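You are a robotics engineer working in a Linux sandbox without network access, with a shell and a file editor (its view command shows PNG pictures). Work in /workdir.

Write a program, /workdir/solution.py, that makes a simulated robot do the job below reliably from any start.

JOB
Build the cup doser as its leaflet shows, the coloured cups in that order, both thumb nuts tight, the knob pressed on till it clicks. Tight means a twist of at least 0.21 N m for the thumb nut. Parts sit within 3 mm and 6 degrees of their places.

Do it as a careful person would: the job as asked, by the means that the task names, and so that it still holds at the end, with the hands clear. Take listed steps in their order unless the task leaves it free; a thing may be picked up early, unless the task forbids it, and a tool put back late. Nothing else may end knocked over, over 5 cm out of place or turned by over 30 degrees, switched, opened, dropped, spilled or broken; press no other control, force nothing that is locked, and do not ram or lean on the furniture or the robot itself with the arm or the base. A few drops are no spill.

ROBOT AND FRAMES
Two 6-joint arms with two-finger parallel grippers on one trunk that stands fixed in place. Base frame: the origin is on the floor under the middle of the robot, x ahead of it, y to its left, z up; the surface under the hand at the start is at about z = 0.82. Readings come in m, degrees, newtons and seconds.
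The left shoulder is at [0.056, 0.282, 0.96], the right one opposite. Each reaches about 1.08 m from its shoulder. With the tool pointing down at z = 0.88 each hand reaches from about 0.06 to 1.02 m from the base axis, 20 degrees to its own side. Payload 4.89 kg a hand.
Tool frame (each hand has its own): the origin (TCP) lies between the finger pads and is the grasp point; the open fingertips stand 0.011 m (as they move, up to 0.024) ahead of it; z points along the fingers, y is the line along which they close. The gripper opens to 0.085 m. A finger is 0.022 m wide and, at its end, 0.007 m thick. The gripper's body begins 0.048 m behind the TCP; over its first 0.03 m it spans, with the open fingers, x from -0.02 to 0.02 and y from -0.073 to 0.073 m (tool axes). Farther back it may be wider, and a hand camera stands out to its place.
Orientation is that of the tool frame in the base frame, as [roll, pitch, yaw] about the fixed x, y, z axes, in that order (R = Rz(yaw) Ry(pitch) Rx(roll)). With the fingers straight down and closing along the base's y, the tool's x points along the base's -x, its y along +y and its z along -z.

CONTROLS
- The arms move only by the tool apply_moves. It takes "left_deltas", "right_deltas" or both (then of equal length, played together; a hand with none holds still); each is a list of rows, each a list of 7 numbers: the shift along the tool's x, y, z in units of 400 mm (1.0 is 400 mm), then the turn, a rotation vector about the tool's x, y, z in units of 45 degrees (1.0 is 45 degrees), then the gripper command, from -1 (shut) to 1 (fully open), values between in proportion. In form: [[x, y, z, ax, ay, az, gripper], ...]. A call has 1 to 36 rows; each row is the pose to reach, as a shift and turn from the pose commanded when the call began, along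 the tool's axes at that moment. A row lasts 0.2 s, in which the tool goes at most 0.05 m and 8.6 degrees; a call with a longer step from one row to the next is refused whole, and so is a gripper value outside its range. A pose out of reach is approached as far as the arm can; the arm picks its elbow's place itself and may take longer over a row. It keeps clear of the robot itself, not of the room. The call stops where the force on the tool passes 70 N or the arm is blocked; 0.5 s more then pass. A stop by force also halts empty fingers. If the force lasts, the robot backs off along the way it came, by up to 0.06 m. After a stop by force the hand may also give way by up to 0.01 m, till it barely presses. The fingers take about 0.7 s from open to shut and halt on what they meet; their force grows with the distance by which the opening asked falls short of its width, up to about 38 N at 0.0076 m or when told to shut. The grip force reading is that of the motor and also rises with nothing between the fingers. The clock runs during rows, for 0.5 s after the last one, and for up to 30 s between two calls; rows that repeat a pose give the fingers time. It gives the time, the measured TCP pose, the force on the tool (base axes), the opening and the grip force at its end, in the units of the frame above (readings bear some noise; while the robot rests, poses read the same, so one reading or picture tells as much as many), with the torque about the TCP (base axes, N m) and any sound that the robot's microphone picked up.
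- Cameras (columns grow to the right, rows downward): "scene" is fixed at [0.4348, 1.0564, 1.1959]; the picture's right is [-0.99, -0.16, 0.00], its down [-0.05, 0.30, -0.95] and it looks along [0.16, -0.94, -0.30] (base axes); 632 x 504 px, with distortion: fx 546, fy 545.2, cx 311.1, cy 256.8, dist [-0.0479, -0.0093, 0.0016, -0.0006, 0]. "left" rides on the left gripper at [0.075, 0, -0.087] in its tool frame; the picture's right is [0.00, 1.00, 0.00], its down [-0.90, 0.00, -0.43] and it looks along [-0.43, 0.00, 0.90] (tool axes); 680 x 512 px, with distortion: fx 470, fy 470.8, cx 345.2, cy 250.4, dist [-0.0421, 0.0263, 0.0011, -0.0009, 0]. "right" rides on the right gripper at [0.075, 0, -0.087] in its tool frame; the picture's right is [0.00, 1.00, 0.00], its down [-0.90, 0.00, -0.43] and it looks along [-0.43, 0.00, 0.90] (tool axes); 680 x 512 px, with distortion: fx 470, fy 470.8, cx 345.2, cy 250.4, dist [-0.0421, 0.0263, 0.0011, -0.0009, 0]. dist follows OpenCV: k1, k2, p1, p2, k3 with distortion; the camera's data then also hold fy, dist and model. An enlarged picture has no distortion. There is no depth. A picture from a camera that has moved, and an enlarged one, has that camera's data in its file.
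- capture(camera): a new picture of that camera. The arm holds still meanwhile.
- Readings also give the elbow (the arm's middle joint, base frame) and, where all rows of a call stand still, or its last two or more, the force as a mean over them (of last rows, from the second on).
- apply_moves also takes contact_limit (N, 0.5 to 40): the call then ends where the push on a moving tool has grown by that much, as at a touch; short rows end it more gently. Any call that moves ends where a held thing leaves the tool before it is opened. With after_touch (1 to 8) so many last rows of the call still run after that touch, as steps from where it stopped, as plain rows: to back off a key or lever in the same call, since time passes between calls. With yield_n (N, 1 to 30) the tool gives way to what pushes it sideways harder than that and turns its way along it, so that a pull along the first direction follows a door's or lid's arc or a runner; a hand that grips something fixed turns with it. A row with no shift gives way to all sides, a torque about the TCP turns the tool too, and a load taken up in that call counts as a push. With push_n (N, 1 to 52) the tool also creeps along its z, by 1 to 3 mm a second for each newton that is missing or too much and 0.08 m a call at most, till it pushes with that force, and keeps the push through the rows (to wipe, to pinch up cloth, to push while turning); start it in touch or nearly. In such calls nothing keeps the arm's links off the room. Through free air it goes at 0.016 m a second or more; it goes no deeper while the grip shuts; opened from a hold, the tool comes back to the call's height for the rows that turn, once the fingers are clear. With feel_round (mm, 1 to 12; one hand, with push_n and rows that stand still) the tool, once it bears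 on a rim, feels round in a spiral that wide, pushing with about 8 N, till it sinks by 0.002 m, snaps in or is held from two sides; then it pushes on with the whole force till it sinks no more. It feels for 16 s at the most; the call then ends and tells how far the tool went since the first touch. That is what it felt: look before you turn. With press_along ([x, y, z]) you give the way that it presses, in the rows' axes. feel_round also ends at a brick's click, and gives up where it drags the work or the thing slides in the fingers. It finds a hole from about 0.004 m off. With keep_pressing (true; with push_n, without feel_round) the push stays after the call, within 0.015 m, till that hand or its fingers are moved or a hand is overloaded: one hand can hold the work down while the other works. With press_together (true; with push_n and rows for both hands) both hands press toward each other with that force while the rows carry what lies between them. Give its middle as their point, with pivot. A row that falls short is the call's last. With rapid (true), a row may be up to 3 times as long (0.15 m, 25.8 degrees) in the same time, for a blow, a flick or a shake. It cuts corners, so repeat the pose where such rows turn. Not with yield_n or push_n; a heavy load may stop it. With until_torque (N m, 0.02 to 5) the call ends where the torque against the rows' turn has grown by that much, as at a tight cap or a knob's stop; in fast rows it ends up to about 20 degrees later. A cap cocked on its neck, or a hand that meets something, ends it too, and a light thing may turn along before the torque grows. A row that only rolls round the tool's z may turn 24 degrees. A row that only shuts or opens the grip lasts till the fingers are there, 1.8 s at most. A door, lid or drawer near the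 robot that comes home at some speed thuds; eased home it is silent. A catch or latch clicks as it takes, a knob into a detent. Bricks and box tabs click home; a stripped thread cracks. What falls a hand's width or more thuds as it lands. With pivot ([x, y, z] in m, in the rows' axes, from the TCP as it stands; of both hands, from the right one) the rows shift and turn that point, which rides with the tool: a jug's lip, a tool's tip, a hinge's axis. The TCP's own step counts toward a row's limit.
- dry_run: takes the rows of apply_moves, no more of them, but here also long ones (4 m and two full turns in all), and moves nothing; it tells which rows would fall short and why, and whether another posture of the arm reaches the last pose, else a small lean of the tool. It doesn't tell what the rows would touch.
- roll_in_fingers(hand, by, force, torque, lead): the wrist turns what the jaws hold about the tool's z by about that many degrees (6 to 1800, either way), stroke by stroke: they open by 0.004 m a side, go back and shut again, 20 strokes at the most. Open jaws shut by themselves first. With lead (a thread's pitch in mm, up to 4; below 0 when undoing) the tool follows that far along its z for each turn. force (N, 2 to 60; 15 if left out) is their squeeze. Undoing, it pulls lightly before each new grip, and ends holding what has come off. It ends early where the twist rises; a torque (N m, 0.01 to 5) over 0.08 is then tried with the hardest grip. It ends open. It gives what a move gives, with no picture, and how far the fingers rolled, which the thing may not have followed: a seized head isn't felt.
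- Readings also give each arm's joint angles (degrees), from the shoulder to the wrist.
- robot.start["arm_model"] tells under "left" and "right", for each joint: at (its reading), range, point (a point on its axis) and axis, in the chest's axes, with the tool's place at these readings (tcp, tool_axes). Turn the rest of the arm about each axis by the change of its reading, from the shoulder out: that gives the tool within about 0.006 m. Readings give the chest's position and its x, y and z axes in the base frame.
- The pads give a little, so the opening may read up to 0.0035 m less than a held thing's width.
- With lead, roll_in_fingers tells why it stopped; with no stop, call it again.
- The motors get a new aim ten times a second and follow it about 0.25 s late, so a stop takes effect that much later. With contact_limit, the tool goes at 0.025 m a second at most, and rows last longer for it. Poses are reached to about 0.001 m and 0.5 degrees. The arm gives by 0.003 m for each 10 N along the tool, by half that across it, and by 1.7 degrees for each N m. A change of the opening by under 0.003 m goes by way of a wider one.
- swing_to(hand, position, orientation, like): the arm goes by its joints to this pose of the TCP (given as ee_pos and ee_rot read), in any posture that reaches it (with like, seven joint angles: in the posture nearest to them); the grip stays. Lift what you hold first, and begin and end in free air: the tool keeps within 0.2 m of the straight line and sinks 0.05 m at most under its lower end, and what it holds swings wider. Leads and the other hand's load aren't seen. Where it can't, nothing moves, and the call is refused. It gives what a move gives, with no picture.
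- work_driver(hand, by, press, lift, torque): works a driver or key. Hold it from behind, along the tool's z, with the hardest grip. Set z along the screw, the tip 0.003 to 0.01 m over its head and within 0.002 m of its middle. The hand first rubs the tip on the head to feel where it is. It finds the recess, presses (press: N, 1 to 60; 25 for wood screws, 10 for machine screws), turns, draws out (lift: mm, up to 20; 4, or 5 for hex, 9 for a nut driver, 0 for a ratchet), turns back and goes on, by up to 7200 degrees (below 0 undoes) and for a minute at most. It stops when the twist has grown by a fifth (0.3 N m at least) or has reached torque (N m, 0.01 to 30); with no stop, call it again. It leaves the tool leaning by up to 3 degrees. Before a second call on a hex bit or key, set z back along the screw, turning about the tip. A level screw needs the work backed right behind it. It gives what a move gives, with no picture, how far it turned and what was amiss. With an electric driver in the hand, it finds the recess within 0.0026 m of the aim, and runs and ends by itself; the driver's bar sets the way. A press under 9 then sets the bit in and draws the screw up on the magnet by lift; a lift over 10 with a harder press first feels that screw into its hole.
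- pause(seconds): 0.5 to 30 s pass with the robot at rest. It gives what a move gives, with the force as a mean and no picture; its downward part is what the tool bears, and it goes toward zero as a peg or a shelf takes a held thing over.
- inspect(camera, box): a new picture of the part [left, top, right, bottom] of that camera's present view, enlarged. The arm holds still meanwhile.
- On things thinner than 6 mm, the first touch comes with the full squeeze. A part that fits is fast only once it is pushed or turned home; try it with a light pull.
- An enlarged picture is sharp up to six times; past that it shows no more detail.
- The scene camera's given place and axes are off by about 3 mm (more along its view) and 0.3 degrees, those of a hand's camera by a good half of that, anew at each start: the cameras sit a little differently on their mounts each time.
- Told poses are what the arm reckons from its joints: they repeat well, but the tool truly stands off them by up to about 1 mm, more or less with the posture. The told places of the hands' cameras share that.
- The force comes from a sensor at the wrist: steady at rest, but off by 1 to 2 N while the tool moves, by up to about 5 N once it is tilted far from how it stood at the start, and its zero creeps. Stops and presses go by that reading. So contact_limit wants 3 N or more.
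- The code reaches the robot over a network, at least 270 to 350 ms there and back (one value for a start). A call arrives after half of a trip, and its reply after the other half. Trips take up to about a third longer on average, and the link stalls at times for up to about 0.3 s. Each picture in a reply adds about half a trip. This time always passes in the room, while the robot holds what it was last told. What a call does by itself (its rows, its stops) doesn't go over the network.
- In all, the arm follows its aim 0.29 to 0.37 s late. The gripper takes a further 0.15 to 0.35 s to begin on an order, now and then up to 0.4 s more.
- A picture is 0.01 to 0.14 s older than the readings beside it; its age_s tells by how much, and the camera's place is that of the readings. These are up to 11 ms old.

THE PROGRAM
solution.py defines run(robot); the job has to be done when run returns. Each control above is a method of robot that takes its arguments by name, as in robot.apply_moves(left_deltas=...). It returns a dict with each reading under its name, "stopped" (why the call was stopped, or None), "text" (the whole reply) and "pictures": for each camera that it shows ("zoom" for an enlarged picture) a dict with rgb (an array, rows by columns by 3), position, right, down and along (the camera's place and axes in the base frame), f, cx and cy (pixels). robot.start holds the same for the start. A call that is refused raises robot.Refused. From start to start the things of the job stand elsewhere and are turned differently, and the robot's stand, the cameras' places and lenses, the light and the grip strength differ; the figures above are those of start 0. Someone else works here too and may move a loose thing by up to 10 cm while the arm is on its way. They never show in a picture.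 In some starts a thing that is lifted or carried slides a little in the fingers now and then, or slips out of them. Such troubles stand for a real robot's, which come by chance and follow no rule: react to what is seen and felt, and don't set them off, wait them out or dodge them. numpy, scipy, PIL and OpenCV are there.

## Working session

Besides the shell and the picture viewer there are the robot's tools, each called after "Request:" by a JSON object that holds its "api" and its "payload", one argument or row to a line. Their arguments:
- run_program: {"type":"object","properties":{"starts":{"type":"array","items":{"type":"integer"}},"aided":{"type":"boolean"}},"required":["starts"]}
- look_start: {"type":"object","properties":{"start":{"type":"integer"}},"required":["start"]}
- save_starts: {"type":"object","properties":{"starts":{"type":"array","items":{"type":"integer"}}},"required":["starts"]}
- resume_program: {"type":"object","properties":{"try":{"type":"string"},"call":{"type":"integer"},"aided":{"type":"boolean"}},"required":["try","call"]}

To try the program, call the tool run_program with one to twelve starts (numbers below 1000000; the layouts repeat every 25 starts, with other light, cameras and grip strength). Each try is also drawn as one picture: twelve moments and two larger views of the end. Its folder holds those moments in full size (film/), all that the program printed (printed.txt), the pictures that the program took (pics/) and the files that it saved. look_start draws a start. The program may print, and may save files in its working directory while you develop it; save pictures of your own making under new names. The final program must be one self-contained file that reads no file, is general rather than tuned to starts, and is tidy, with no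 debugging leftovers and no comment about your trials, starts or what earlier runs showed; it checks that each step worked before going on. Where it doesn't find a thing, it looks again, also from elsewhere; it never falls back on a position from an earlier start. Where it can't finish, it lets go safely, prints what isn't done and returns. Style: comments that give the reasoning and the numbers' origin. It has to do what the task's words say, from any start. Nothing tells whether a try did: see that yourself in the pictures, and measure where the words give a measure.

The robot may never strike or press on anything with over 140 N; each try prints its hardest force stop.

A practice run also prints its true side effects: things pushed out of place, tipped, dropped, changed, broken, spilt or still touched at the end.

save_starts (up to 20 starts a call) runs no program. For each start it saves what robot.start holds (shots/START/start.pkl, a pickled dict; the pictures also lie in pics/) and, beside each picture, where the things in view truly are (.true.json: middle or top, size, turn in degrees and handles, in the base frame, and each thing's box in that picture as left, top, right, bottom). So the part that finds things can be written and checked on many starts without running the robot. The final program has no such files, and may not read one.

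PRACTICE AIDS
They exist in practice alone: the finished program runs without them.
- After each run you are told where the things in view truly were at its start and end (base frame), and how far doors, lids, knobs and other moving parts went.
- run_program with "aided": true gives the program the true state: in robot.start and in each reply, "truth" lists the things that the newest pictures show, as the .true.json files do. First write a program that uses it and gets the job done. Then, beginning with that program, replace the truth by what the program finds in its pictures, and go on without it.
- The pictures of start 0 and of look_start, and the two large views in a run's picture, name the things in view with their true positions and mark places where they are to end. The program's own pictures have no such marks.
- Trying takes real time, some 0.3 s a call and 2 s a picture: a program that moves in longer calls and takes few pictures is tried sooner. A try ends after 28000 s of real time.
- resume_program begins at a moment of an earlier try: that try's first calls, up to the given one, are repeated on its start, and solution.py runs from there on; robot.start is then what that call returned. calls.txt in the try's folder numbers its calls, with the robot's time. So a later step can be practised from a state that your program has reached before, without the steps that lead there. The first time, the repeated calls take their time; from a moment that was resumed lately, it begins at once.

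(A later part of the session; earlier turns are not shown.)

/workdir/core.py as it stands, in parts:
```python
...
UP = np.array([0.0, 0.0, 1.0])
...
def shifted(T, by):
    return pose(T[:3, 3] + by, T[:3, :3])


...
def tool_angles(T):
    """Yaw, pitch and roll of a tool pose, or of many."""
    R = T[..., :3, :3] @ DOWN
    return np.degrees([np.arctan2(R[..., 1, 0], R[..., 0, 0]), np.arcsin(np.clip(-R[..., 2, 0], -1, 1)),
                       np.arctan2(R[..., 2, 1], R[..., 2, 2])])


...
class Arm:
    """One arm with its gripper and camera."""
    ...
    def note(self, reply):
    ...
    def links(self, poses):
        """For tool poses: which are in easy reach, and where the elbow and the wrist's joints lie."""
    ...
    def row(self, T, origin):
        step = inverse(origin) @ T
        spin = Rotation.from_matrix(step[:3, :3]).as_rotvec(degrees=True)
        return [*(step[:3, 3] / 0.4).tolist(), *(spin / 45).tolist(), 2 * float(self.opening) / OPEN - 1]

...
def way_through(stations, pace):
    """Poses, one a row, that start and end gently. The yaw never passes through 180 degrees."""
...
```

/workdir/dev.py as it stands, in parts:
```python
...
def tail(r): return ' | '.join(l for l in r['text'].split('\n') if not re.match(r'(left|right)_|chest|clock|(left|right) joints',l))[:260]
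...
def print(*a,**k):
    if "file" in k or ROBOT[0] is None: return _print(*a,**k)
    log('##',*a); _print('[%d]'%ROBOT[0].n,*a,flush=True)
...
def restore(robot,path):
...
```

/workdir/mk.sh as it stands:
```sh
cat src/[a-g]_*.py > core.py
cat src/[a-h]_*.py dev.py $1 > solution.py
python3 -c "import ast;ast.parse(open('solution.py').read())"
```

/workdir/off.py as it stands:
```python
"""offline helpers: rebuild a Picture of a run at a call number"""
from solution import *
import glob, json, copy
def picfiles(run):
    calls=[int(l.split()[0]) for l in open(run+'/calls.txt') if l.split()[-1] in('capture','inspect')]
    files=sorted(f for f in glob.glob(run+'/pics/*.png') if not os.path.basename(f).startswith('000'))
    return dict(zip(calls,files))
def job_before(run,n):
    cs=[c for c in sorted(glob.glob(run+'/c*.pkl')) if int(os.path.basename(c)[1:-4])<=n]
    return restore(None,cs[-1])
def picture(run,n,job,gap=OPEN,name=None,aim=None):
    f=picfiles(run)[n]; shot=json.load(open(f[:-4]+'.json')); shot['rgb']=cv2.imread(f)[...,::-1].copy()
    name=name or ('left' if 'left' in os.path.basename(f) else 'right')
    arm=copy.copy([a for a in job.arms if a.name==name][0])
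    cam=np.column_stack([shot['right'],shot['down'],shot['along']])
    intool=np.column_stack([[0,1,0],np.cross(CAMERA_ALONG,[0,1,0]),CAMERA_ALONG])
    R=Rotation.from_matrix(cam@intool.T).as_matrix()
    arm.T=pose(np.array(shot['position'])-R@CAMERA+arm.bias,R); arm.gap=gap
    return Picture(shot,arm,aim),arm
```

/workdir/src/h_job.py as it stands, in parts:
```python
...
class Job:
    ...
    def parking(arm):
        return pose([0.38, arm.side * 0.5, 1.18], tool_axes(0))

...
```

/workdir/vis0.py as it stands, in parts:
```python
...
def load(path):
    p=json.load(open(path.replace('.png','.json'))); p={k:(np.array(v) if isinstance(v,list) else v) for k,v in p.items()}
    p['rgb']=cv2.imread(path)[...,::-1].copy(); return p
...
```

Request:
{"api": "run_program", "payload": {
  "starts": [71,72,74,78,79,83,84,90,93,98,76,85],
  "aided": true
}}

```text
start 71: the program ran to its end; ended at 1841 s after 643 calls; force stops 0; side effects: none; picture: runs/019_start71/film.png
truly, at the start (base frame, m): brass collar middle [0.885, 0.324, 0.835], turned -150.0 degrees; cup wheel middle [0.796, 0.215, 0.845], turned -90.0 degrees; green dose cup middle [0.744, -0.204, 0.85], turned 122.0 degrees; yellow dose cup middle [0.677, -0.179, 0.85], turned 52.0 degrees; red dose cup middle [0.929, -0.297, 0.84], turned -142.0 degrees; green dose cup middle [0.66, -0.368, 0.85], turned 129.0 degrees; yellow dose cup middle [0.814, -0.319, 0.85], turned 17.0 degrees; red dose cup middle [0.758, -0.301, 0.85], turned -111.0 degrees; blue bridge middle [0.846, -0.01, 0.846], turned -90.0 degrees; feed throat middle [0.913, -0.384, 0.84], turned 103.0 degrees; black spacer middle [0.648, 0.351, 0.855], turned -95.0 degrees; black spacer middle [0.82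, 0.434, 0.846], turned -177.0 degrees; thumb nut middle [0.68, -0.439, 0.838], turned -154.0 degrees; thumb nut middle [0.78, -0.4, 0.838], turned 165.0 degrees; spindle knob middle [0.745, 0.37, 0.841], turned 149.0 degrees; doser base middle [0.72, -0.01, 0.875], turned -90.0 degrees
truly, at the end (base frame, m): cup wheel middle [0.72, -0.01, 0.879], turned -91.0 degrees; green dose cup middle [0.72, 0.038, 0.866], turned 71.0 degrees; yellow dose cup middle [0.679, 0.015, 0.866], turned 37.0 degrees; red dose cup middle [0.678, -0.033, 0.866], turned -141.0 degrees; green dose cup middle [0.719, -0.057, 0.866], turned 92.0 degrees; yellow dose cup middle [0.761, -0.035, 0.866], turned 11.0 degrees; red dose cup middle [0.762, 0.013, 0.866], turned -108.0 degrees; blue bridge middle [0.72, -0.009, 0.901], turned -90.0 degrees; feed throat middle [0.72, -0.057, 0.921], turned 131.0 degrees; black spacer middle [0.72, 0.095, 0.871], turned -82.0 degrees; black spacer middle [0.72, -0.115, 0.871], turned -174.0 degrees; thumb nut middle [0.72, -0.115, 0.913], turned -4.0 degrees; thumb nut middle [0.72, 0.095, 0.913], turned 144.0 degrees; spindle knob middle [0.72, -0.01, 0.917], turned -166.0 degrees
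truly, parts that move: reset button slides from 0 (shut) to 4 (open) mm: -0 at the start, -0 to -0 on the way, -0 at the end; gauge plunger slides from 0 (shut) to 45 (open) mm: -0 at the start, -0 to -0 on the way, -0 at the end; emergency stop button slides from 0 (shut) to 8 (open) mm: 0 at the start, 0 to 0 on the way, 0 at the end; dose dial turns from 0 (shut) to 90 (open) degrees: 0 at the start, 0 to 0 on the way, 0 at the end; outfeed guard slides from 0 (shut) to 380 (open) mm: 0 at the start, 0 to 0 on the way, 0 at the end
[57] Trying again: the collar slipped out of the fingers
[78] Trying again: the collar slipped out of the fingers
[117] Trying again: the wheel slipped out of the fingers
[279] Trying again: the spacer slipped out of the fingers
[412] Trying again: the thumb nut slipped out of the fingers
[522] Trying again: the knob slipped out of the fingers
[590] Trying again: the feed throat slipped out of the fingers
[608] Trying again: the feed throat slipped out of the fingers
[642] Done.

start 72: the program ran to its end; ended at 1979 s after 660 calls; force stops 0; side effects: none; picture: runs/019_start72/film.png
truly, at the start (base frame, m): brass collar middle [0.797, 0.495, 0.829], turned -162.0 degrees; cup wheel middle [0.796, 0.265, 0.845], turned -90.0 degrees; green dose cup middle [0.943, -0.177, 0.84], turned -27.0 degrees; yellow dose cup middle [0.901, -0.168, 0.834], turned 84.0 degrees; red dose cup middle [0.923, -0.007, 0.84], turned -115.0 degrees; green dose cup middle [0.794, -0.191, 0.85], turned -45.0 degrees; yellow dose cup middle [0.899, -0.296, 0.84], turned 92.0 degrees; red dose cup middle [0.724, -0.214, 0.85], turned 30.0 degrees; blue bridge middle [0.846, 0.04, 0.846], turned -90.0 degrees; feed throat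 middle [0.83, -0.307, 0.865], turned -142.0 degrees; black spacer middle [0.914, 0.364, 0.846], turned -9.0 degrees; black spacer middle [0.711, 0.482, 0.846], turned -77.0 degrees; thumb nut middle [0.716, -0.418, 0.828], turned -16.0 degrees; thumb nut middle [0.769, -0.416, 0.828], turned -125.0 degrees; spindle knob middle [0.918, 0.308, 0.831], turned 105.0 degrees; doser base middle [0.72, 0.04, 0.875], turned -90.0 degrees
truly, at the end (base frame, m): cup wheel middle [0.72, 0.04, 0.879], turned -91.0 degrees; green dose cup middle [0.719, -0.008, 0.866], turned -71.0 degrees; yellow dose cup middle [0.679, 0.065, 0.866], turned -92.0 degrees; red dose cup middle [0.762, 0.064, 0.866], turned -94.0 degrees; green dose cup middle [0.721, 0.087, 0.866], turned -83.0 degrees; yellow dose cup middle [0.761, 0.015, 0.866], turned 94.0 degrees; red dose cup middle [0.678, 0.017, 0.866], turned 34.0 degrees; blue bridge middle [0.719, 0.04, 0.901], turned -90.0 degrees; feed throat middle [0.72, -0.007, 0.921], turned -115.0 degrees; black spacer middle [0.72, 0.145, 0.871], turned 10.0 degrees; black spacer middle [0.72, -0.065, 0.871], turned -96.0 degrees; thumb nut middle [0.72, -0.065, 0.913], turned -115.0 degrees; thumb nut middle [0.72, 0.145, 0.913], turned 144.0 degrees; spindle knob middle [0.72, 0.04, 0.917], turned 110.0 degrees
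truly, parts that move: reset button slides from 0 (shut) to 4 (open) mm: -0 at the start, -0 to -0 on the way, -0 at the end; gauge plunger slides from 0 (shut) to 45 (open) mm: -0 at the start, -0 to -0 on the way, -0 at the end; outfeed guard slides from 0 (shut) to 380 (open) mm: 0 at the start, 0 to 0 on the way, 0 at the end; emergency stop button slides from 0 (shut) to 8 (open) mm: 0 at the start, 0 to 0 on the way, 0 at the end; cycle button slides from 0 (shut) to 4 (open) mm: -0 at the start, -0 to -0 on the way, -0 at the end
[57] Trying again: the collar slipped out of the fingers
[115] Trying again: the red cup slipped out of the fingers
[246] Trying again: the fingers met something
[284] Trying again: the spacer slipped out of the fingers
[322] Trying again: the spacer slipped out of the fingers
[379] Trying again: the bridge slipped out of the fingers
[419] Trying again: the thumb nut slipped out of the fingers
[611] Trying again: the feed throat slipped out of the fingers
[624] Trying again: the feed throat has moved
[659] Done.

start 74: the program ran to its end; ended at 781 s after 323 calls; force stops 0; side effects: none; picture: runs/019_start74/film.png
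truly, at the start (base frame, m): brass collar middle [0.585, 0.487, 0.829], turned 21.0 degrees; cup wheel middle [0.646, 0.265, 0.845], turned -90.0 degrees; green dose cup middle [0.788, -0.201, 0.84], turned -157.0 degrees; yellow dose cup middle [0.759, -0.046, 0.84], turned 8.0 degrees; red dose cup middle [0.611, -0.419, 0.834], turned -176.0 degrees; green dose cup middle [0.633, -0.295, 0.85], turned 92.0 degrees; yellow dose cup middle [0.676, -0.143, 0.85], turned -33.0 degrees; red dose cup middle [0.701, -0.265, 0.85], turned 74.0 degrees; blue bridge middle [0.696, 0.04, 0.846], turned -90.0 degrees; feed throat middle [0.702, -0.328, 0.862], turned 93.0 degrees; black spacer middle [0.778, 0.262, 0.846], turned 171.0 degrees; black spacer middle [0.51, 0.418, 0.855], turned 23.0 degrees; thumb nut middle [0.675, -0.403, 0.83], turned 128.0 degrees; thumb nut middle [0.52, -0.387, 0.838], turned -115.0 degrees; spindle knob middle [0.619, 0.383, 0.841], turned 139.0 degrees; gauge plunger middle [0.8, -0.5, 1.096], slid to -0.0 (shut 0.0, open 0.045)
truly, at the end (base frame, m): cup wheel middle [0.57, 0.04, 0.879], turned -88.0 degrees; green dose cup middle [0.568, 0.088, 0.866], turned 180.0 degrees; yellow dose cup middle [0.611, 0.017, 0.866], turned 8.0 degrees; red dose cup middle [0.528, 0.015, 0.866], turned -118.0 degrees; green dose cup middle [0.572, -0.009, 0.866], turned 58.0 degrees; yellow dose cup middle [0.527, 0.063, 0.866], turned -33.0 degrees; red dose cup middle [0.61, 0.065, 0.866], turned 143.0 degrees; blue bridge middle [0.674, 0.039, 0.846], turned -90.0 degrees; feed throat middle [0.702, -0.328, 0.862], turned 93.0 degrees; black spacer middle [0.57, 0.144, 0.871], turned 146.0 degrees; black spacer middle [0.571, -0.065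, 0.871], turned 27.0 degrees; thumb nut middle [0.675, -0.403, 0.83], turned 128.0 degrees; thumb nut middle [0.52, -0.387, 0.838], turned -115.0 degrees; spindle knob middle [0.619, 0.383, 0.841], turned 139.0 degrees; red cap middle [0.561, 0.629, 0.83], turned -90.0 degrees; red cap middle [0.561, 0.675, 0.83], turned -90.0 degrees
truly, parts that move: gauge plunger slides from 0 (shut) to 45 (open) mm: -0 at the start, -0 to -0 on the way, -0 at the end; reset button slides from 0 (shut) to 4 (open) mm: -0 at the start, -0 to -0 on the way, -0 at the end; outfeed guard slides from 0 (shut) to 380 (open) mm: 0 at the start, 0 to 0 on the way, 0 at the end
[119] Trying again: the green cup slipped out of the fingers
[252] Trying again: the spacer slipped out of the fingers
[310] Trying again: the bridge slipped out of the fingers
[322] Stopped: there is no room to grip the bridge ['bridge', 'thumb nut', 'thumb nut', 'knob', 'feed throat']

start 78: the program ran to its end; ended at 2871 s after 883 calls; force stops 0; side effects: none; picture: runs/019_start78/film.png
truly, at the start (base frame, m): brass collar middle [0.839, 0.515, 0.834], turned 91.0 degrees; cup wheel middle [0.746, 0.315, 0.845], turned -90.0 degrees; green dose cup middle [0.866, -0.198, 0.84], turned 140.0 degrees; yellow dose cup middle [0.616, -0.296, 0.85], turned -79.0 degrees; red dose cup middle [0.763, -0.205, 0.85], turned -102.0 degrees; green dose cup middle [0.676, -0.222, 0.85], turned 81.0 degrees; yellow dose cup middle [0.852, -0.033, 0.84], turned 118.0 degrees; red dose cup middle [0.686, -0.337, 0.85], turned 65.0 degrees; blue bridge middle [0.796, 0.09, 0.846], turned -90.0 degrees; feed throat middle [0.853, -0.252, 0.84], turned -23.0 degrees; black spacer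 middle [0.695, 0.481, 0.855], turned -56.0 degrees; black spacer middle [0.85, 0.46, 0.846], turned 138.0 degrees; thumb nut middle [0.711, -0.077, 0.838], turned 106.0 degrees; thumb nut middle [0.875, -0.11, 0.828], turned -177.0 degrees; spindle knob middle [0.745, 0.557, 0.831], turned -90.0 degrees; doser base middle [0.67, 0.09, 0.875], turned -90.0 degrees
truly, at the end (base frame, m): cup wheel middle [0.67, 0.09, 0.879], turned -89.0 degrees; green dose cup middle [0.671, 0.042, 0.866], turned 139.0 degrees; yellow dose cup middle [0.712, 0.066, 0.866], turned -78.0 degrees; red dose cup middle [0.712, 0.114, 0.866], turned -92.0 degrees; green dose cup middle [0.67, 0.138, 0.866], turned 44.0 degrees; yellow dose cup middle [0.629, 0.113, 0.866], turned 120.0 degrees; red dose cup middle [0.629, 0.065, 0.866], turned 64.0 degrees; blue bridge middle [0.67, 0.09, 0.901], turned -90.0 degrees; feed throat middle [0.853, -0.252, 0.84], turned -23.0 degrees; black spacer middle [0.67, 0.195, 0.871], turned -55.0 degrees; black spacer middle [0.67, -0.015, 0.871], turned 138.0 degrees; thumb nut middle [0.67, 0.195, 0.913], turned 101.0 degrees; thumb nut middle [0.67, -0.015, 0.913], turned 32.0 degrees; spindle knob middle [0.67, 0.09, 0.917], turned -91.0 degrees
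truly, parts that move: reset button slides from 0 (shut) to 4 (open) mm: -0 at the start, -0 to -0 on the way, -0 at the end; gauge plunger slides from 0 (shut) to 45 (open) mm: -0 at the start, -0 to -0 on the way, -0 at the end; emergency stop button slides from 0 (shut) to 8 (open) mm: 0 at the start, 0 to 0 on the way, 0 at the end; cycle button slides from 0 (shut) to 4 (open) mm: -0 at the start, -0 to -0 on the way, -0 at the end; outfeed guard slides from 0 (shut) to 380 (open) mm: 0 at the start, 0 to 0 on the way, 0 at the end; check scale tare button slides from 0 (shut) to 2 (open) mm: -0 at the start, -0 to -0 on the way, -0 at the end
[98] Trying again: the red cup slipped out of the fingers
[373] Trying again: the thumb nut slipped out of the fingers
[457] Trying again: the feed throat has moved
[474] Trying again: the feed throat has moved
[591] Trying again: the feed throat has moved
[609] Trying again: the feed throat has moved
[627] Trying again: the feed throat has moved
[645] Trying again: the feed throat has moved
[663] Trying again: the feed throat has moved
[691] Trying again: the feed throat has moved
[807] Trying again: the feed throat has moved
[815] Trying again: the feed throat has moved
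[823] Trying again: the feed throat has moved
[881] Trying again: the feed throat has moved
[881] Stopped: the feed throat could not be put in ['feed throat']

start 79: the program ran to its end; ended at 671 s after 301 calls; force stops 0; side effects: none; picture: runs/019_start79/film.png
truly, at the start (base frame, m): brass collar middle [0.674, 0.367, 0.839], turned -10.0 degrees; cup wheel middle [0.746, 0.215, 0.845], turned -90.0 degrees; green dose cup middle [0.671, -0.461, 0.84], turned 155.0 degrees; yellow dose cup middle [0.6, -0.426, 0.85], turned -32.0 degrees; red dose cup middle [0.825, -0.166, 0.85], turned -43.0 degrees; green dose cup middle [0.853, -0.252, 0.84], turned -123.0 degrees; yellow dose cup middle [0.728, -0.502, 0.84], turned -30.0 degrees; red dose cup middle [0.795, -0.248, 0.85], turned -19.0 degrees; blue bridge middle [0.796, -0.01, 0.846], turned -90.0 degrees; feed throat middle [0.763, -0.337, 0.862], turned 139.0 degrees; black spacer middle [0.646, 0.431, 0.846], turned -51.0 degrees; black spacer middle [0.604, 0.301, 0.855], turned 79.0 degrees; thumb nut middle [0.842, -0.424, 0.828], turned -179.0 degrees; thumb nut middle [0.855, -0.351, 0.828], turned -104.0 degrees; spindle knob middle [0.613, 0.38, 0.841], turned -169.0 degrees; doser base middle [0.67, -0.01, 0.875], turned -90.0 degrees
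truly, at the end (base frame, m): cup wheel middle [0.67, -0.01, 0.879], turned -93.0 degrees; green dose cup middle [0.671, -0.461, 0.84], turned 155.0 degrees; yellow dose cup middle [0.6, -0.426, 0.85], turned -32.0 degrees; red dose cup middle [0.713, 0.012, 0.867], turned 2.0 degrees; green dose cup middle [0.695, -0.006, 0.903], turned -153.0 degrees; yellow dose cup middle [0.728, -0.502, 0.84], turned -30.0 degrees; red dose cup middle [0.795, -0.248, 0.85], turned -19.0 degrees; blue bridge middle [0.796, -0.01, 0.846], turned -90.0 degrees; feed throat middle [0.763, -0.337, 0.862], turned 139.0 degrees; black spacer middle [0.646, 0.431, 0.846], turned -51.0 degrees; black spacer middle [0.604, 0.301, 0.855], turned 78.0 degrees; thumb nut middle [0.842, -0.424, 0.828], turned -179.0 degrees; thumb nut middle [0.855, -0.351, 0.828], turned -104.0 degrees; spindle knob middle [0.613, 0.38, 0.841], turned -169.0 degrees
truly, parts that move: reset button slides from 0 (shut) to 4 (open) mm: -0 at the start, -0 to -0 on the way, -0 at the end; gauge plunger slides from 0 (shut) to 45 (open) mm: -0 at the start, -0 to -0 on the way, -0 at the end
[127] Trying again: the green cup slipped out of the fingers
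[300] Stopped: the green cup is not to be found ['green cup', 'yellow cup', 'red cup', 'green cup', 'yellow cup', 'spacer', 'spacer', 'bridge', 'thumb nut', 'thumb nut', 'knob', 'feed throat']

start 83: the program ran to its end; ended at 1692 s after 587 calls; force stops 0; side effects: none; picture: runs/019_start83/film.png
truly, at the start (base frame, m): brass collar middle [0.684, 0.482, 0.834], turned 12.0 degrees; cup wheel middle [0.746, 0.265, 0.845], turned -90.0 degrees; green dose cup middle [0.853, -0.113, 0.84], turned 176.0 degrees; yellow dose cup middle [0.713, -0.216, 0.85], turned -13.0 degrees; red dose cup middle [0.598, -0.409, 0.84], turned 117.0 degrees; green dose cup middle [0.772, -0.258, 0.85], turned 113.0 degrees; yellow dose cup middle [0.742, -0.426, 0.84], turned -161.0 degrees; red dose cup middle [0.854, -0.046, 0.84], turned 30.0 degrees; blue bridge middle [0.796, 0.04, 0.846], turned -90.0 degrees; feed throat middle [0.635, -0.173, 0.862], turned 146.0 degrees; black spacer middle [0.809, 0.437, 0.855], turned -34.0 degrees; black spacer middle [0.815, 0.504, 0.83], turned 174.0 degrees; thumb nut middle [0.598, -0.292, 0.838], turned -38.0 degrees; thumb nut middle [0.869, -0.168, 0.828], turned -11.0 degrees; spindle knob middle [0.856, 0.34, 0.831], turned -46.0 degrees; doser base middle [0.67, 0.04, 0.875], turned -90.0 degrees
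truly, at the end (base frame, m): cup wheel middle [0.67, 0.04, 0.879], turned -91.0 degrees; green dose cup middle [0.67, 0.089, 0.866], turned 139.0 degrees; yellow dose cup middle [0.628, 0.065, 0.866], turned -12.0 degrees; red dose cup middle [0.628, 0.017, 0.866], turned 120.0 degrees; green dose cup middle [0.669, -0.007, 0.866], turned 71.0 degrees; yellow dose cup middle [0.712, 0.016, 0.866], turned -160.0 degrees; red dose cup middle [0.712, 0.064, 0.866], turned 29.0 degrees; blue bridge middle [0.669, 0.039, 0.901], turned -90.0 degrees; feed throat middle [0.67, -0.008, 0.921], turned 161.0 degrees; black spacer middle [0.671, 0.145, 0.871], turned -38.0 degrees; black spacer middle [0.669, -0.065, 0.871], turned 74.0 degrees; thumb nut middle [0.67, -0.065, 0.913], turned -56.0 degrees; thumb nut middle [0.67, 0.145, 0.913], turned -31.0 degrees; spindle knob middle [0.67, 0.04, 0.917], turned -58.0 degrees
truly, parts that move: reset button slides from 0 (shut) to 4 (open) mm: -0 at the start, -0 to -0 on the way, -0 at the end; gauge plunger slides from 0 (shut) to 45 (open) mm: -0 at the start, -0 to -0 on the way, -0 at the end; check scale tare button slides from 0 (shut) to 2 (open) mm: -0 at the start, -0 to -0 on the way, -0 at the end; emergency stop button slides from 0 (shut) to 8 (open) mm: 0 at the start, 0 to 0 on the way, 0 at the end; cycle button slides from 0 (shut) to 4 (open) mm: -0 at the start, -0 to -0 on the way, -0 at the end
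[118] Trying again: the green cup slipped out of the fingers
[330] Trying again: the bridge slipped out of the fingers
[374] Trying again: the thumb nut slipped out of the fingers
[500] Trying again: the knob slipped out of the fingers
[556] Trying again: the feed throat slipped out of the fingers
[586] Done.

start 84: the program ran to its end; ended at 874 s after 361 calls; force stops 0; side effects: none; picture: runs/019_start84/film.png
truly, at the start (base frame, m): brass collar middle [0.705, 0.539, 0.839], turned 34.0 degrees; cup wheel middle [0.796, 0.365, 0.845], turned -90.0 degrees; green dose cup middle [0.923, -0.163, 0.84], turned -119.0 degrees; yellow dose cup middle [0.735, -0.065, 0.85], turned -127.0 degrees; red dose cup middle [0.914, 0.194, 0.84], turned 112.0 degrees; green dose cup middle [0.709, -0.203, 0.85], turned -48.0 degrees; yellow dose cup middle [0.795, -0.334, 0.84], turned -15.0 degrees; red dose cup middle [0.72, -0.325, 0.84], turned 41.0 degrees; blue bridge middle [0.846, 0.14, 0.846], turned -90.0 degrees; feed throat middle [0.755, -0.259, 0.851], turned -73.0 degrees; black spacer middle [0.678, 0.411, 0.855], turned 42.0 degrees; black spacer middle [0.825, 0.549, 0.855], turned 28.0 degrees; thumb nut middle [0.885, -0.244, 0.832], turned 65.0 degrees; thumb nut middle [0.893, -0.056, 0.828], turned -61.0 degrees; spindle knob middle [0.921, 0.446, 0.831], turned -9.0 degrees; doser base middle [0.72, 0.14, 0.875], turned -90.0 degrees
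truly, at the end (base frame, m): cup wheel middle [0.72, 0.14, 0.879], turned -89.0 degrees; green dose cup middle [0.721, 0.092, 0.866], turned -64.0 degrees; yellow dose cup middle [0.679, 0.163, 0.866], turned -126.0 degrees; red dose cup middle [0.76, 0.164, 0.866], turned 110.0 degrees; green dose cup middle [0.719, 0.187, 0.866], turned -49.0 degrees; yellow dose cup middle [0.761, 0.116, 0.866], turned -14.0 degrees; red dose cup middle [0.679, 0.115, 0.866], turned 40.0 degrees; blue bridge middle [0.823, 0.144, 0.846], turned -90.0 degrees; feed throat middle [0.755, -0.259, 0.851], turned -74.0 degrees; black spacer middle [0.72, 0.245, 0.871], turned 45.0 degrees; black spacer middle [0.72, 0.035, 0.871], turned -55.0 degrees; thumb nut middle [0.885, -0.244, 0.832], turned 64.0 degrees; thumb nut middle [0.893, -0.056, 0.828], turned -61.0 degrees; spindle knob middle [0.921, 0.446, 0.831], turned -9.0 degrees
truly, parts that move: reset button slides from 0 (shut) to 4 (open) mm: -0 at the start, -0 to -0 on the way, -0 at the end; gauge plunger slides from 0 (shut) to 45 (open) mm: -0 at the start, -0 to -0 on the way, -0 at the end
[55] Trying again: the collar slipped out of the fingers
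[72] Trying again: the collar slipped out of the fingers
[110] Trying again: the wheel slipped out of the fingers
[292] Trying again: the spacer slipped out of the fingers
[348] Trying again: the bridge slipped out of the fingers
[360] Stopped: there is no room to grip the bridge ['bridge', 'thumb nut', 'thumb nut', 'knob', 'feed throat']

start 90: the program ran to its end; ended at 472 s after 192 calls; force stops 1, the hardest at 286 N; side effects: none; picture: runs/019_start90/film.png
truly, at the start (base frame, m): brass collar middle [0.632, 0.426, 0.839], turned -61.0 degrees; cup wheel middle [0.746, 0.315, 0.845], turned -90.0 degrees; green dose cup middle [0.615, -0.321, 0.85], turned -33.0 degrees; yellow dose cup middle [0.877, -0.086, 0.84], turned 7.0 degrees; red dose cup middle [0.838, -0.203, 0.84], turned -54.0 degrees; green dose cup middle [0.598, -0.144, 0.85], turned 3.0 degrees; yellow dose cup middle [0.733, -0.375, 0.84], turned -56.0 degrees; red dose cup middle [0.781, -0.223, 0.85], turned 155.0 degrees; blue bridge middle [0.796, 0.09, 0.846], turned -90.0 degrees; feed throat middle [0.712, -0.152, 0.862], turned 133.0 degrees; black spacer middle [0.863, 0.498, 0.846], turned 121.0 degrees; black spacer middle [0.71, 0.545, 0.846], turned -134.0 degrees; thumb nut middle [0.841, -0.063, 0.834], turned -87.0 degrees; thumb nut middle [0.614, -0.265, 0.838], turned -95.0 degrees; spindle knob middle [0.87, 0.416, 0.831], turned -45.0 degrees; doser base middle [0.67, 0.09, 0.875], turned -90.0 degrees
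truly, at the end (base frame, m): cup wheel middle [0.724, 0.059, 0.879], turned -93.0 degrees; green dose cup middle [0.63, -0.329, 0.85], turned -34.0 degrees; yellow dose cup middle [0.878, -0.087, 0.84], turned 8.0 degrees; red dose cup middle [0.72, 0.281, 0.85], turned 88.0 degrees; green dose cup middle [0.618, -0.151, 0.85], turned 1.0 degrees; yellow dose cup middle [0.733, -0.375, 0.84], turned -56.0 degrees; red dose cup middle [0.801, -0.235, 0.85], turned 154.0 degrees; blue bridge middle [0.823, 0.078, 0.846], turned -91.0 degrees; feed throat middle [0.732, -0.162, 0.862], turned 131.0 degrees; black spacer middle [0.874, 0.494, 0.846], turned 128.0 degrees; black spacer middle [0.71, 0.545, 0.846], turned -134.0 degrees; thumb nut middle [0.859, -0.068, 0.834], turned -92.0 degrees; thumb nut middle [0.63, -0.272, 0.838], turned -96.0 degrees; spindle knob middle [0.876, 0.413, 0.831], turned -35.0 degrees; doser base middle [0.724, 0.059, 0.875], turned -91.0 degrees; doser kit board middle [0.737, 0.079, 0.835], turned -91.0 degrees
truly, parts that move: reset button slides from 0 (shut) to 4 (open) mm: -0 at the start, -0 to -0 on the way, -0 at the end
ollar slipped out of the fingers
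[74] Trying again: the collar slipped out of the fingers
[112] Trying again: the wheel slipped out of the fingers
[151] Trying again: the red cup slipped out of the fingers
[176] Trying again: the right hand was stopped: stopped in row 2 (right hand): the arm was blocked (arm near the robot's body); the commanded pose is now the measured one
[178] Trying again: the right hand was stopped: stopped in row 1 (right hand): the arm was blocked (arm near the robot's body); the commanded pose is now the measured one
[180] Trying again: the right hand was stopped: stopped in row 1 (right hand): the arm was blocked (arm near the robot's body); the commanded pose is now the measured one
[181] Trying again: the right hand was stopped: stopped in row 1 (right hand): the arm was blocked (arm near the robot's body); the commanded pose is now the measured one
[182] Trying again: the right hand was stopped: stopped in row 1 (right hand): the arm was blocked (arm near the robot's body); the commanded pose is now the measured one
[183] Trying again: the right hand was stopped: stopped in row 1 (right hand): the arm was blocked (arm near the robot's body); the commanded pose is now the measured one
[184] Trying again: the right hand was stopped: stopped in row 1 (right hand): the arm was blocked (arm near the robot's body); the commanded pose is now the measured one
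[185] Trying again: the right hand was stopped: stopped in row 1 (right hand): the arm was blocked (arm near the robot's body); the commanded pose is now the measured one
[186] Trying again: the right hand was stopped: stopped in row 1 (right hand): the arm was blocked (arm near the robot's body); the commanded pose is now the measured one
[187] Trying again: the right hand was stopped: stopped in row 1 (right hand): the arm was blocked (arm near the robot's body); the commanded pose is now the measured one
[187] Stopped: the red cup could not be put in ['red cup', 'green cup', 'yellow cup', 'red cup', 'green cup', 'yellow cup', 'spacer', 'spacer', 'bridge', 'thumb nut', 'thumb nut', 'knob', 'feed throat']
[188] Trying again: the right hand was stopped: stopped in row 1 (right hand): the arm was blocked (arm near the robot's body); the commanded pose is now the measured one
[189] Trying again: the right hand was stopped: stopped in row 1 (right hand): the force on the tool passed its limit at 286 N (the readings are from after the stop); the commanded pose is now the measured one

start 93: the program ran to its end; ended at 566 s after 241 calls; force stops 0; side effects: none; picture: runs/019_start93/film.png
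truly, at the start (base frame, m): brass collar middle [0.709, 0.487, 0.839], turned 172.0 degrees; cup wheel middle [0.796, 0.315, 0.845], turned -90.0 degrees; green dose cup middle [0.921, -0.176, 0.84], turned 100.0 degrees; yellow dose cup middle [0.81, -0.432, 0.84], turned 173.0 degrees; red dose cup middle [0.717, -0.218, 0.85], turned -150.0 degrees; green dose cup middle [0.645, -0.112, 0.85], turned -91.0 degrees; yellow dose cup middle [0.947, -0.29, 0.84], turned -11.0 degrees; red dose cup middle [0.712, -0.381, 0.84], turned -155.0 degrees; blue bridge middle [0.846, 0.09, 0.846], turned -90.0 degrees; feed throat middle [0.788, -0.249, 0.862], turned 169.0 degrees; black spacer middle [0.704, 0.427, 0.855], turned 99.0 degrees; black spacer middle [0.902, 0.171, 0.846], turned 19.0 degrees; thumb nut middle [0.855, -0.148, 0.838], turned -32.0 degrees; thumb nut middle [0.742, -0.316, 0.838], turned 6.0 degrees; spindle knob middle [0.913, 0.392, 0.831], turned 43.0 degrees; doser base middle [0.72, 0.09, 0.875], turned -90.0 degrees
truly, at the end (base frame, m): brass collar middle [0.72, 0.09, 0.855], turned 133.0 degrees; cup wheel middle [0.748, 0.131, 0.913], turned -88.0 degrees; green dose cup middle [0.921, -0.176, 0.84], turned 100.0 degrees; yellow dose cup middle [0.81, -0.432, 0.84], turned 173.0 degrees; red dose cup middle [0.717, -0.218, 0.85], turned -150.0 degrees; green dose cup middle [0.645, -0.112, 0.85], turned -91.0 degrees; yellow dose cup middle [0.947, -0.29, 0.84], turned -11.0 degrees; red dose cup middle [0.712, -0.381, 0.84], turned -155.0 degrees; blue bridge middle [0.846, 0.09, 0.846], turned -90.0 degrees; feed throat middle [0.788, -0.249, 0.862], turned 169.0 degrees; black spacer middle [0.704, 0.427, 0.855], turned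 99.0 degrees; black spacer middle [0.902, 0.171, 0.846], turned 19.0 degrees; thumb nut middle [0.855, -0.148, 0.838], turned -32.0 degrees; thumb nut middle [0.742, -0.316, 0.838], turned 6.0 degrees; spindle knob middle [0.913, 0.392, 0.831], turned 43.0 degrees
truly, parts that move: reset button slides from 0 (shut) to 4 (open) mm: -0 at the start, -0 to -0 on the way, -0 at the end; gauge plunger slides from 0 (shut) to 45 (open) mm: -0 at the start, -0 to -0 on the way, -0 at the end
[75] Trying again: the wheel slipped out of the fingers
[240] Stopped: the wheel is not to be found ['wheel', 'red cup', 'green cup', 'yellow cup', 'red cup', 'green cup', 'yellow cup', 'spacer', 'spacer', 'bridge', 'thumb nut', 'thumb nut', 'knob', 'feed throat']

start 98: the program ran to its end; ended at 594 s after 245 calls; force stops 0; side effects: none; picture: runs/019_start98/film.png
truly, at the start (base frame, m): brass collar middle [0.774, 0.21, 0.829], turned -71.0 degrees; cup wheel middle [0.668, 0.395, 0.845], turned 87.0 degrees; green dose cup middle [0.602, -0.153, 0.85], turned 52.0 degrees; yellow dose cup middle [0.754, -0.001, 0.834], turned -59.0 degrees; red dose cup middle [0.567, -0.331, 0.84], turned 77.0 degrees; green dose cup middle [0.702, -0.135, 0.85], turned -169.0 degrees; yellow dose cup middle [0.715, -0.078, 0.85], turned -118.0 degrees; red dose cup middle [0.696, -0.227, 0.85], turned -59.0 degrees; blue bridge middle [0.696, 0.14, 0.846], turned -90.0 degrees; feed throat middle [0.578, -0.22, 0.862], turned 106.0 degrees; black spacer middle [0.636, 0.532, 0.855], turned 37.0 degrees; black spacer middle [0.55, 0.43, 0.855], turned 13.0 degrees; thumb nut middle [0.615, -0.301, 0.83], turned -174.0 degrees; thumb nut middle [0.512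, -0.299, 0.833], turned -172.0 degrees; spindle knob middle [0.764, 0.523, 0.831], turned -12.0 degrees; doser base middle [0.57, 0.14, 0.875], turned -90.0 degrees
truly, at the end (base frame, m): brass collar middle [0.571, 0.14, 0.855], turned -72.0 degrees; cup wheel middle [0.623, 0.245, 0.892], turned 89.0 degrees; green dose cup middle [0.602, -0.153, 0.85], turned 52.0 degrees; yellow dose cup middle [0.754, -0.001, 0.834], turned -59.0 degrees; red dose cup middle [0.567, -0.331, 0.84], turned 77.0 degrees; green dose cup middle [0.702, -0.135, 0.85], turned -169.0 degrees; yellow dose cup middle [0.715, -0.078, 0.85], turned -118.0 degrees; red dose cup middle [0.696, -0.227, 0.85], turned -59.0 degrees; blue bridge middle [0.696, 0.14, 0.846], turned -90.0 degrees; feed throat middle [0.578, -0.22, 0.862], turned 106.0 degrees; black spacer middle [0.636, 0.532, 0.855], turned 37.0 degrees; black spacer middle [0.55, 0.43, 0.855], turned 13.0 degrees; thumb nut middle [0.615, -0.301, 0.83], turned -175.0 degrees; thumb nut middle [0.512, -0.299, 0.833], turned -172.0 degrees; spindle knob middle [0.764, 0.523, 0.831], turned -12.0 degrees; check scale tare button middle [0.499, -0.685, 0.839], slid to -0.0 (shut 0.0, open 0.002)
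truly, parts that move: emergency stop button slides from 0 (shut) to 8 (open) mm: 0 at the start, 0 to 0 on the way, 0 at the end; reset button slides from 0 (shut) to 4 (open) mm: -0 at the start, -0 to -0 on the way, -0 at the end; gauge plunger slides from 0 (shut) to 45 (open) mm: -0 at the start, -0 to -0 on the way, -0 at the end; cycle button slides from 0 (shut) to 4 (open) mm: -0 at the start, -0 to -0 on the way, -0 at the end; check scale tare button slides from 0 (shut) to 2 (open) mm: -0 at the start, -0 to -0 on the way, -0 at the end
[75] Trying again: the wheel slipped out of the fingers
[244] Stopped: the wheel is not to be found ['wheel', 'red cup', 'green cup', 'yellow cup', 'red cup', 'green cup', 'yellow cup', 'spacer', 'spacer', 'bridge', 'thumb nut', 'thumb nut', 'knob', 'feed throat']

start 76: the program ran to its end; ended at 1455 s after 529 calls; force stops 0; side effects: none; picture: runs/019_start76/film.png
truly, at the start (base frame, m): brass collar middle [0.909, 0.322, 0.829], turned 131.0 degrees; cup wheel middle [0.796, 0.415, 0.845], turned -90.0 degrees; green dose cup middle [0.646, -0.173, 0.85], turned 79.0 degrees; yellow dose cup middle [0.788, -0.115, 0.85], turned -54.0 degrees; red dose cup middle [0.88, -0.254, 0.84], turned -121.0 degrees; green dose cup middle [0.763, -0.265, 0.834], turned 2.0 degrees; yellow dose cup middle [0.824, -0.22, 0.85], turned 12.0 degrees; red dose cup middle [0.899, -0.151, 0.84], turned -43.0 degrees; blue bridge middle [0.846, 0.19, 0.846], turned -90.0 degrees; feed throat middle [0.922, -0.033, 0.852], turned -127.0 degrees; black spacer middle [0.688, 0.355, 0.855], turned -140.0 degrees; black spacer middle [0.666, 0.504, 0.855], turned -92.0 degrees; thumb nut middle [0.763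, 0.03, 0.838], turned 129.0 degrees; thumb nut middle [0.908, 0.059, 0.828], turned 128.0 degrees; spindle knob middle [0.73, 0.678, 0.833], turned -40.0 degrees; gauge plunger middle [0.95, -0.35, 1.096], slid to -0.0 (shut 0.0, open 0.045)
truly, at the end (base frame, m): cup wheel middle [0.72, 0.19, 0.879], turned -89.0 degrees; green dose cup middle [0.719, 0.238, 0.866], turned 133.0 degrees; yellow dose cup middle [0.678, 0.214, 0.866], turned -58.0 degrees; red dose cup middle [0.679, 0.165, 0.866], turned -104.0 degrees; green dose cup middle [0.72, 0.142, 0.866], turned 75.0 degrees; yellow dose cup middle [0.761, 0.167, 0.866], turned 8.0 degrees; red dose cup middle [0.761, 0.215, 0.866], turned -34.0 degrees; blue bridge middle [0.72, 0.19, 0.901], turned -90.0 degrees; feed throat middle [0.72, 0.142, 0.921], turned -94.0 degrees; black spacer middle [0.721, 0.295, 0.871], turned -134.0 degrees; black spacer middle [0.72, 0.085, 0.871], turned -85.0 degrees; thumb nut middle [0.72, 0.295, 0.913], turned 166.0 degrees; thumb nut middle [0.72, 0.085, 0.913], turned 108.0 degrees; spindle knob middle [0.72, 0.19, 0.917], turned -36.0 degrees
truly, parts that move: gauge plunger slides from 0 (shut) to 45 (open) mm: -0 at the start, -0 to -0 on the way, -0 at the end; reset button slides from 0 (shut) to 4 (open) mm: -0 at the start, -0 to -0 on the way, -0 at the end; outfeed guard slides from 0 (shut) to 380 (open) mm: 0 at the start, 0 to 0 on the way, 0 at the end
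[51] Trying again: the collar slipped out of the fingers
[90] Trying again: the wheel slipped out of the fingers
[255] Trying again: the spacer slipped out of the fingers
[294] Trying again: the spacer slipped out of the fingers
[332] Trying again: the bridge slipped out of the fingers
[477] Trying again: the knob slipped out of the fingers
[528] Done.

start 85: the program ran to its end; ended at 1456 s after 501 calls; force stops 0; side effects: none; picture: runs/019_start85/film.png
truly, at the start (base frame, m): brass collar middle [0.617, 0.417, 0.839], turned 93.0 degrees; cup wheel middle [0.746, 0.365, 0.845], turned -90.0 degrees; green dose cup middle [0.856, -0.052, 0.84], turned 66.0 degrees; yellow dose cup middle [0.729, -0.266, 0.85], turned 33.0 degrees; red dose cup middle [0.598, -0.032, 0.85], turned -151.0 degrees; green dose cup middle [0.863, 0.132, 0.84], turned 148.0 degrees; yellow dose cup middle [0.753, -0.168, 0.85], turned 112.0 degrees; red dose cup middle [0.847, -0.113, 0.84], turned 149.0 degrees; blue bridge middle [0.796, 0.14, 0.846], turned -90.0 degrees; feed throat middle [0.843, -0.251, 0.852], turned 134.0 degrees; black spacer middle [0.791, 0.485, 0.855], turned -47.0 degrees; black spacer middle [0.665, 0.555, 0.855], turned 80.0 degrees; thumb nut middle [0.728, -0.094, 0.838], turned -121.0 degrees; thumb nut middle [0.652, -0.316, 0.828], turned 118.0 degrees; spindle knob middle [0.601, 0.365, 0.841], turned 109.0 degrees; gauge plunger middle [0.9, -0.4, 1.096], slid to -0.0 (shut 0.0, open 0.045)
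truly, at the end (base frame, m): cup wheel middle [0.67, 0.139, 0.879], turned -90.0 degrees; green dose cup middle [0.671, 0.092, 0.866], turned 109.0 degrees; yellow dose cup middle [0.712, 0.115, 0.866], turned 31.0 degrees; red dose cup middle [0.711, 0.164, 0.866], turned -151.0 degrees; green dose cup middle [0.67, 0.187, 0.866], turned 111.0 degrees; yellow dose cup middle [0.628, 0.163, 0.866], turned 111.0 degrees; red dose cup middle [0.629, 0.115, 0.866], turned 154.0 degrees; blue bridge middle [0.67, 0.139, 0.901], turned -90.0 degrees; feed throat middle [0.67, 0.092, 0.921], turned 149.0 degrees; black spacer middle [0.671, 0.244, 0.871], turned -44.0 degrees; black spacer middle [0.67, 0.034, 0.871], turned 79.0 degrees; thumb nut middle [0.67, 0.245, 0.913], turned -139.0 degrees; thumb nut middle [0.67, 0.035, 0.913], turned 177.0 degrees; spindle knob middle [0.67, 0.14, 0.917], turned 108.0 degrees; check scale tare button middle [0.599, -0.685, 0.839], slid to -0.0 (shut 0.0, open 0.002)
truly, parts that move: gauge plunger slides from 0 (shut) to 45 (open) mm: -0 at the start, -0 to -0 on the way, -0 at the end; reset button slides from 0 (shut) to 4 (open) mm: -0 at the start, -0 to -0 on the way, -0 at the end; cycle button slides from 0 (shut) to 4 (open) mm: -0 at the start, -0 to -0 on the way, -0 at the end; emergency stop button slides from 0 (shut) to 8 (open) mm: 0 at the start, 0 to 0 on the way, 0 at the end; check scale tare button slides from 0 (shut) to 2 (open) mm: -0 at the start, -0 to -0 on the way, -0 at the end
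[52] Trying again: the fingers did not close on the collar as they should
[95] Trying again: the wheel slipped out of the fingers
[214] Trying again: the green cup slipped out of the fingers
[337] Trying again: the bridge slipped out of the fingers
[500] Done.
```

```bash
cd /workdir; awk '{n=substr($1,2)+0} n>=140' runs/019_start90/log.txt | grep -v 'stock' | cut -c1-210 | grep -v 'Trying again: the right' ; sed -n '170,192p' runs/019_start90/calls.txt | tr '\n' ';'; ls runs/019_start90/film
```

```text
[143] close red cup score 0.54 lean 10 [ 0.8401 -0.2049  0.8429]
[143] plan right tilt 0 cost 4.8 [-15.  -8.  -6.] [ 0. -0.  0.]
[145] hover share 0.61 [0.1 0.2 0. ]
[148] grip gap 30.0 of 31.0 miss [-0.5 -0.3  0. ] [-0.4  0.7  1.4] 33.4
[150] HEARD thud
[150] DROP red cup 5 [ 140. -226.  120.]
[151] TRUTH {'name': 'red dose cup', 'centre': [0.789, -0.16, 0.844], 'yaw': -44.0, 'tilt': 83, 'foot_top_z': [0.827, 0.861]}
[151] TRUTH {'name': 'red dose cup', 'centre': [0.781, -0.223, 0.85], 'yaw': 155.0, 'tilt': 0, 'foot_top_z': [0.83, 0.87]}
[151] ## Trying again: the red cup slipped out of the fingers
[162] close red cup score 0.84 lean 84 [ 0.7893 -0.1595  0.8467]
[162] shift red cup right tilt 70 cost 9.8 [ 39. -13.  20.] [160.  70.   0.] to [0.689 0.292 0.832] lean 0
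[164] hover share 0.77 [ 0.4 -0.3 -0.2]
[167] grip gap 29.6 of 31.0 miss [-0.5 -0.4  0.1] [-0.9  1.5  1.3] 33.5
[171] in hand share 0.87 [-0.1 -1.  -0.3] [ 0.  -0.1  1. ]
[173] down touch [0.2 0.4 0.1] [-1.9  5.5  3.1]
[176] STOP stopped in row 2 (right hand): the arm was blocked (arm near the robot's body); the commanded pose is now the measured one
[178] STOP stopped in row 1 (right hand): the arm was blocked (arm near the robot's body); the commanded pose is now the measured one
[180] STOP stopped in row 1 (right hand): the arm was blocked (arm near the robot's body); the commanded pose is now the measured one
[181] STOP stopped in row 1 (right hand): the arm was blocked (arm near the robot's body); the commanded pose is now the measured one
[182] STOP stopped in row 1 (right hand): the arm was blocked (arm near the robot's body); the commanded pose is now the measured one
[183] STOP stopped in row 1 (right hand): the arm was blocked (arm near the robot's body); the commanded pose is now the measured one
[184] STOP stopped in row 1 (right hand): the arm was blocked (arm near the robot's body); the commanded pose is now the measured one
[185] STOP stopped in row 1 (right hand): the arm was blocked (arm near the robot's body); the commanded pose is now the measured one
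[186] STOP stopped in row 1 (right hand): the arm was blocked (arm near the robot's body); the commanded pose is now the measured one
[187] STOP stopped in row 1 (right hand): the arm was blocked (arm near the robot's body); the commanded pose is now the measured one
[187] ## Stopped: the red cup could not be put in ['red cup', 'green cup', 'yellow cup', 'red cup', 'green cup', 'yellow cup', 'spacer', 'spacer', 'bridge', 'thumb nut', 'thumb nut', 'knob', 'feed throat']
[187] ===== stopped t=448 cpu=111
[188] STOP stopped in row 1 (right hand): the arm was blocked (arm near the robot's body); the commanded pose is now the measured one
[189] STOP stopped in row 1 (right hand): the force on the tool passed its limit at 286 N (the readings are from after the stop); the commanded pose is
[190] STOP stopped in row 5 (right hand): the arm was blocked (forearm on something outside); the commanded pose is now the measured one
[192] end t=472 cpu=111 rss=397
170 423.6 s apply_moves;171 424.0 s capture;172 426.5 s apply_moves;173 428.7 s apply_moves;174 431.5 s apply_moves;175 433.9 s apply_moves;176 435.1 s apply_moves;177 437.5 s apply_moves;178 438.5 s apply_moves;179 440.9 s apply_moves;180 441.9 s apply_moves;181 442.8 s apply_moves;182 443.8 s apply_moves;183 444.8 s apply_moves;184 445.8 s apply_moves;185 446.7 s apply_moves;186 447.6 s apply_moves;187 448.5 s apply_moves;188 449.4 s apply_moves;189 453.8 s apply_moves;190 456.9 s apply_moves;191 470.0 s apply_moves;192 472.0 s apply_moves;00_0s.png
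01_27s.png
02_46s.png
03_73s.png
04_125s.png
05_153s.png
06_182s.png
07_233s.png
08_274s.png
09_343s.png
10_390s.png
11_472s.png
```

View /workdir/runs/019_start90/film.png

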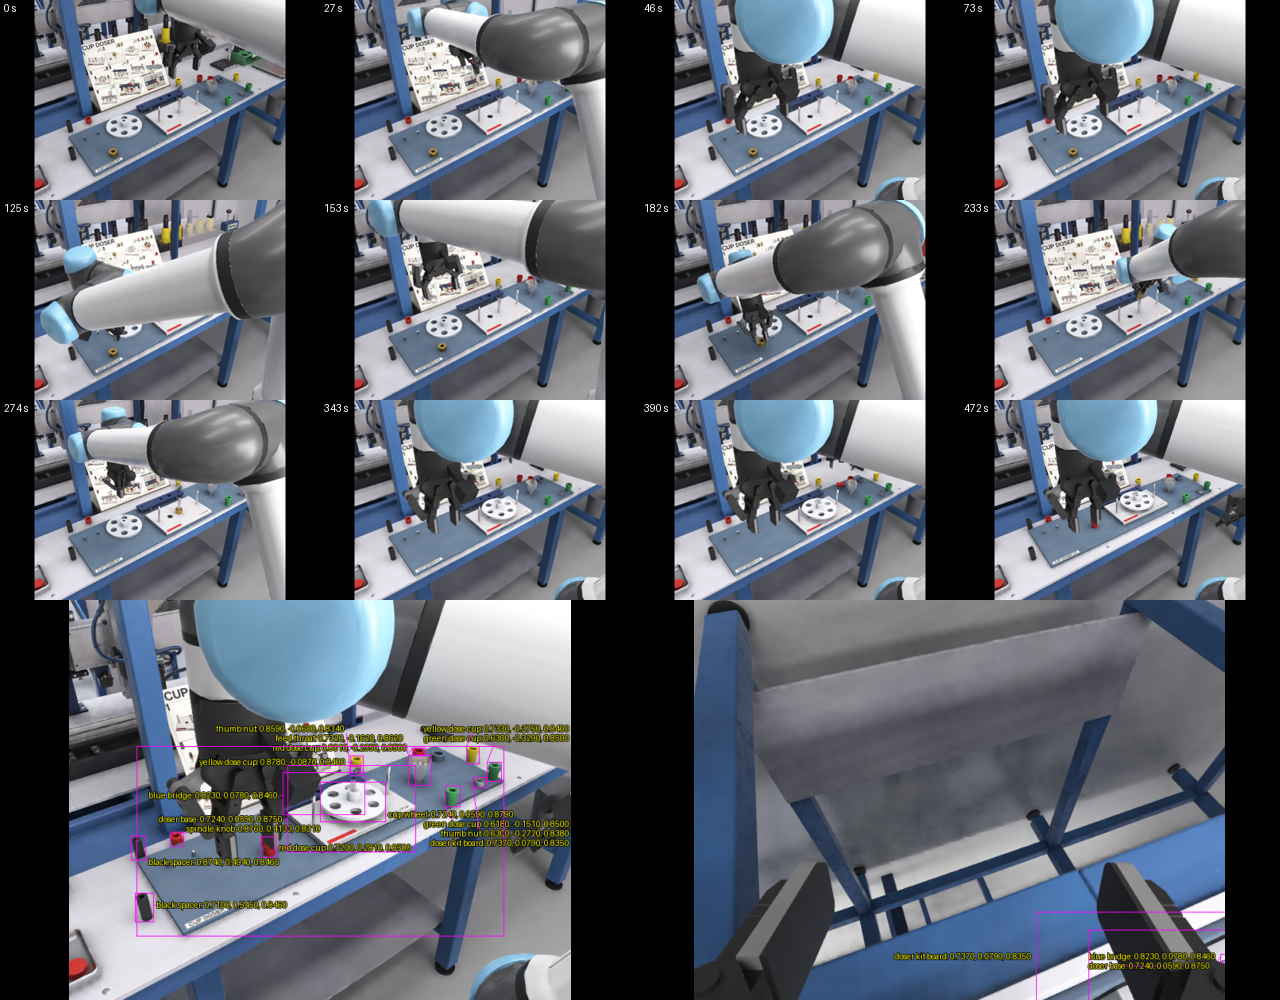

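```bash
cd /workdir && cat > t6.py <<'EOF'
from off import *
job=restore(None,'runs/019_start90/c187.pkl'); b=job.bench
for a in job.arms:
    print(a.name,a.T[:3,3].round(3),tool_angles(a.T).round(),'last',a.last_joint,'limit',a.hand_limit,'shoulder',a.shoulder.round(3),a.offset,a.upper,a.fore,a.wrist,a.hand)
    print([x.round(3) for x in a.links(a.T[None])])
import pickle
s=pickle.load(open(glob.glob('shots/*/start.pkl')[0],'rb'))
for k in('left','right'): print(k,s['arm_model'][k]['range'],s['arm_model'][k]['at'])
print(s['arm_model']['right'])
EOF
python3 t6.py; cat > m9.py <<'EOF'
def run(robot):
    r=robot.start
    for k in ('right_ee_pos','right_ee_rot','right_joint angles','right_elbow','left_ee_pos','left_joint angles','left_elbow','right_ft_force'): print(k,r[k])
    a=Arm.__new__(Arm); job=restore(robot,'/workdir/runs/019_start90/c187.pkl'); R=job.arms[1]; R.note(robot.start)
    for name,goal in (('up',shifted(R.T,0.05*UP)),('right',shifted(R.T,[0,-0.05,0.02])),('park',job.parking(R))):
        path=way_through([R.T,goal],0.045)[:30]
        print(name,tail(robot.dry_run(right_deltas=[R.row(T,R.T) for T in path])))
EOF
sh mk.sh m9.py
```

```text
left [0.38 0.5  1.18] [-0. -0.  0.] last -38.1 limit 175.0 shoulder [0.06 0.42 0.96] -0.13394849999999997 0.4250073479111158 0.39201019624111255 0.10006678000000002 0.24210147Traceback (most recent call last):
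  File "/workdir/t6.py", line 5, in <module>
    print([x.round(3) for x in a.links(a.T[None])])
           ~~~~~~~^^^
numpy._core._exceptions._UFuncOutputCastingError: Cannot cast ufunc 'multiply' output from dtype('float64') to dtype('bool') with casting rule 'same_kind'
```

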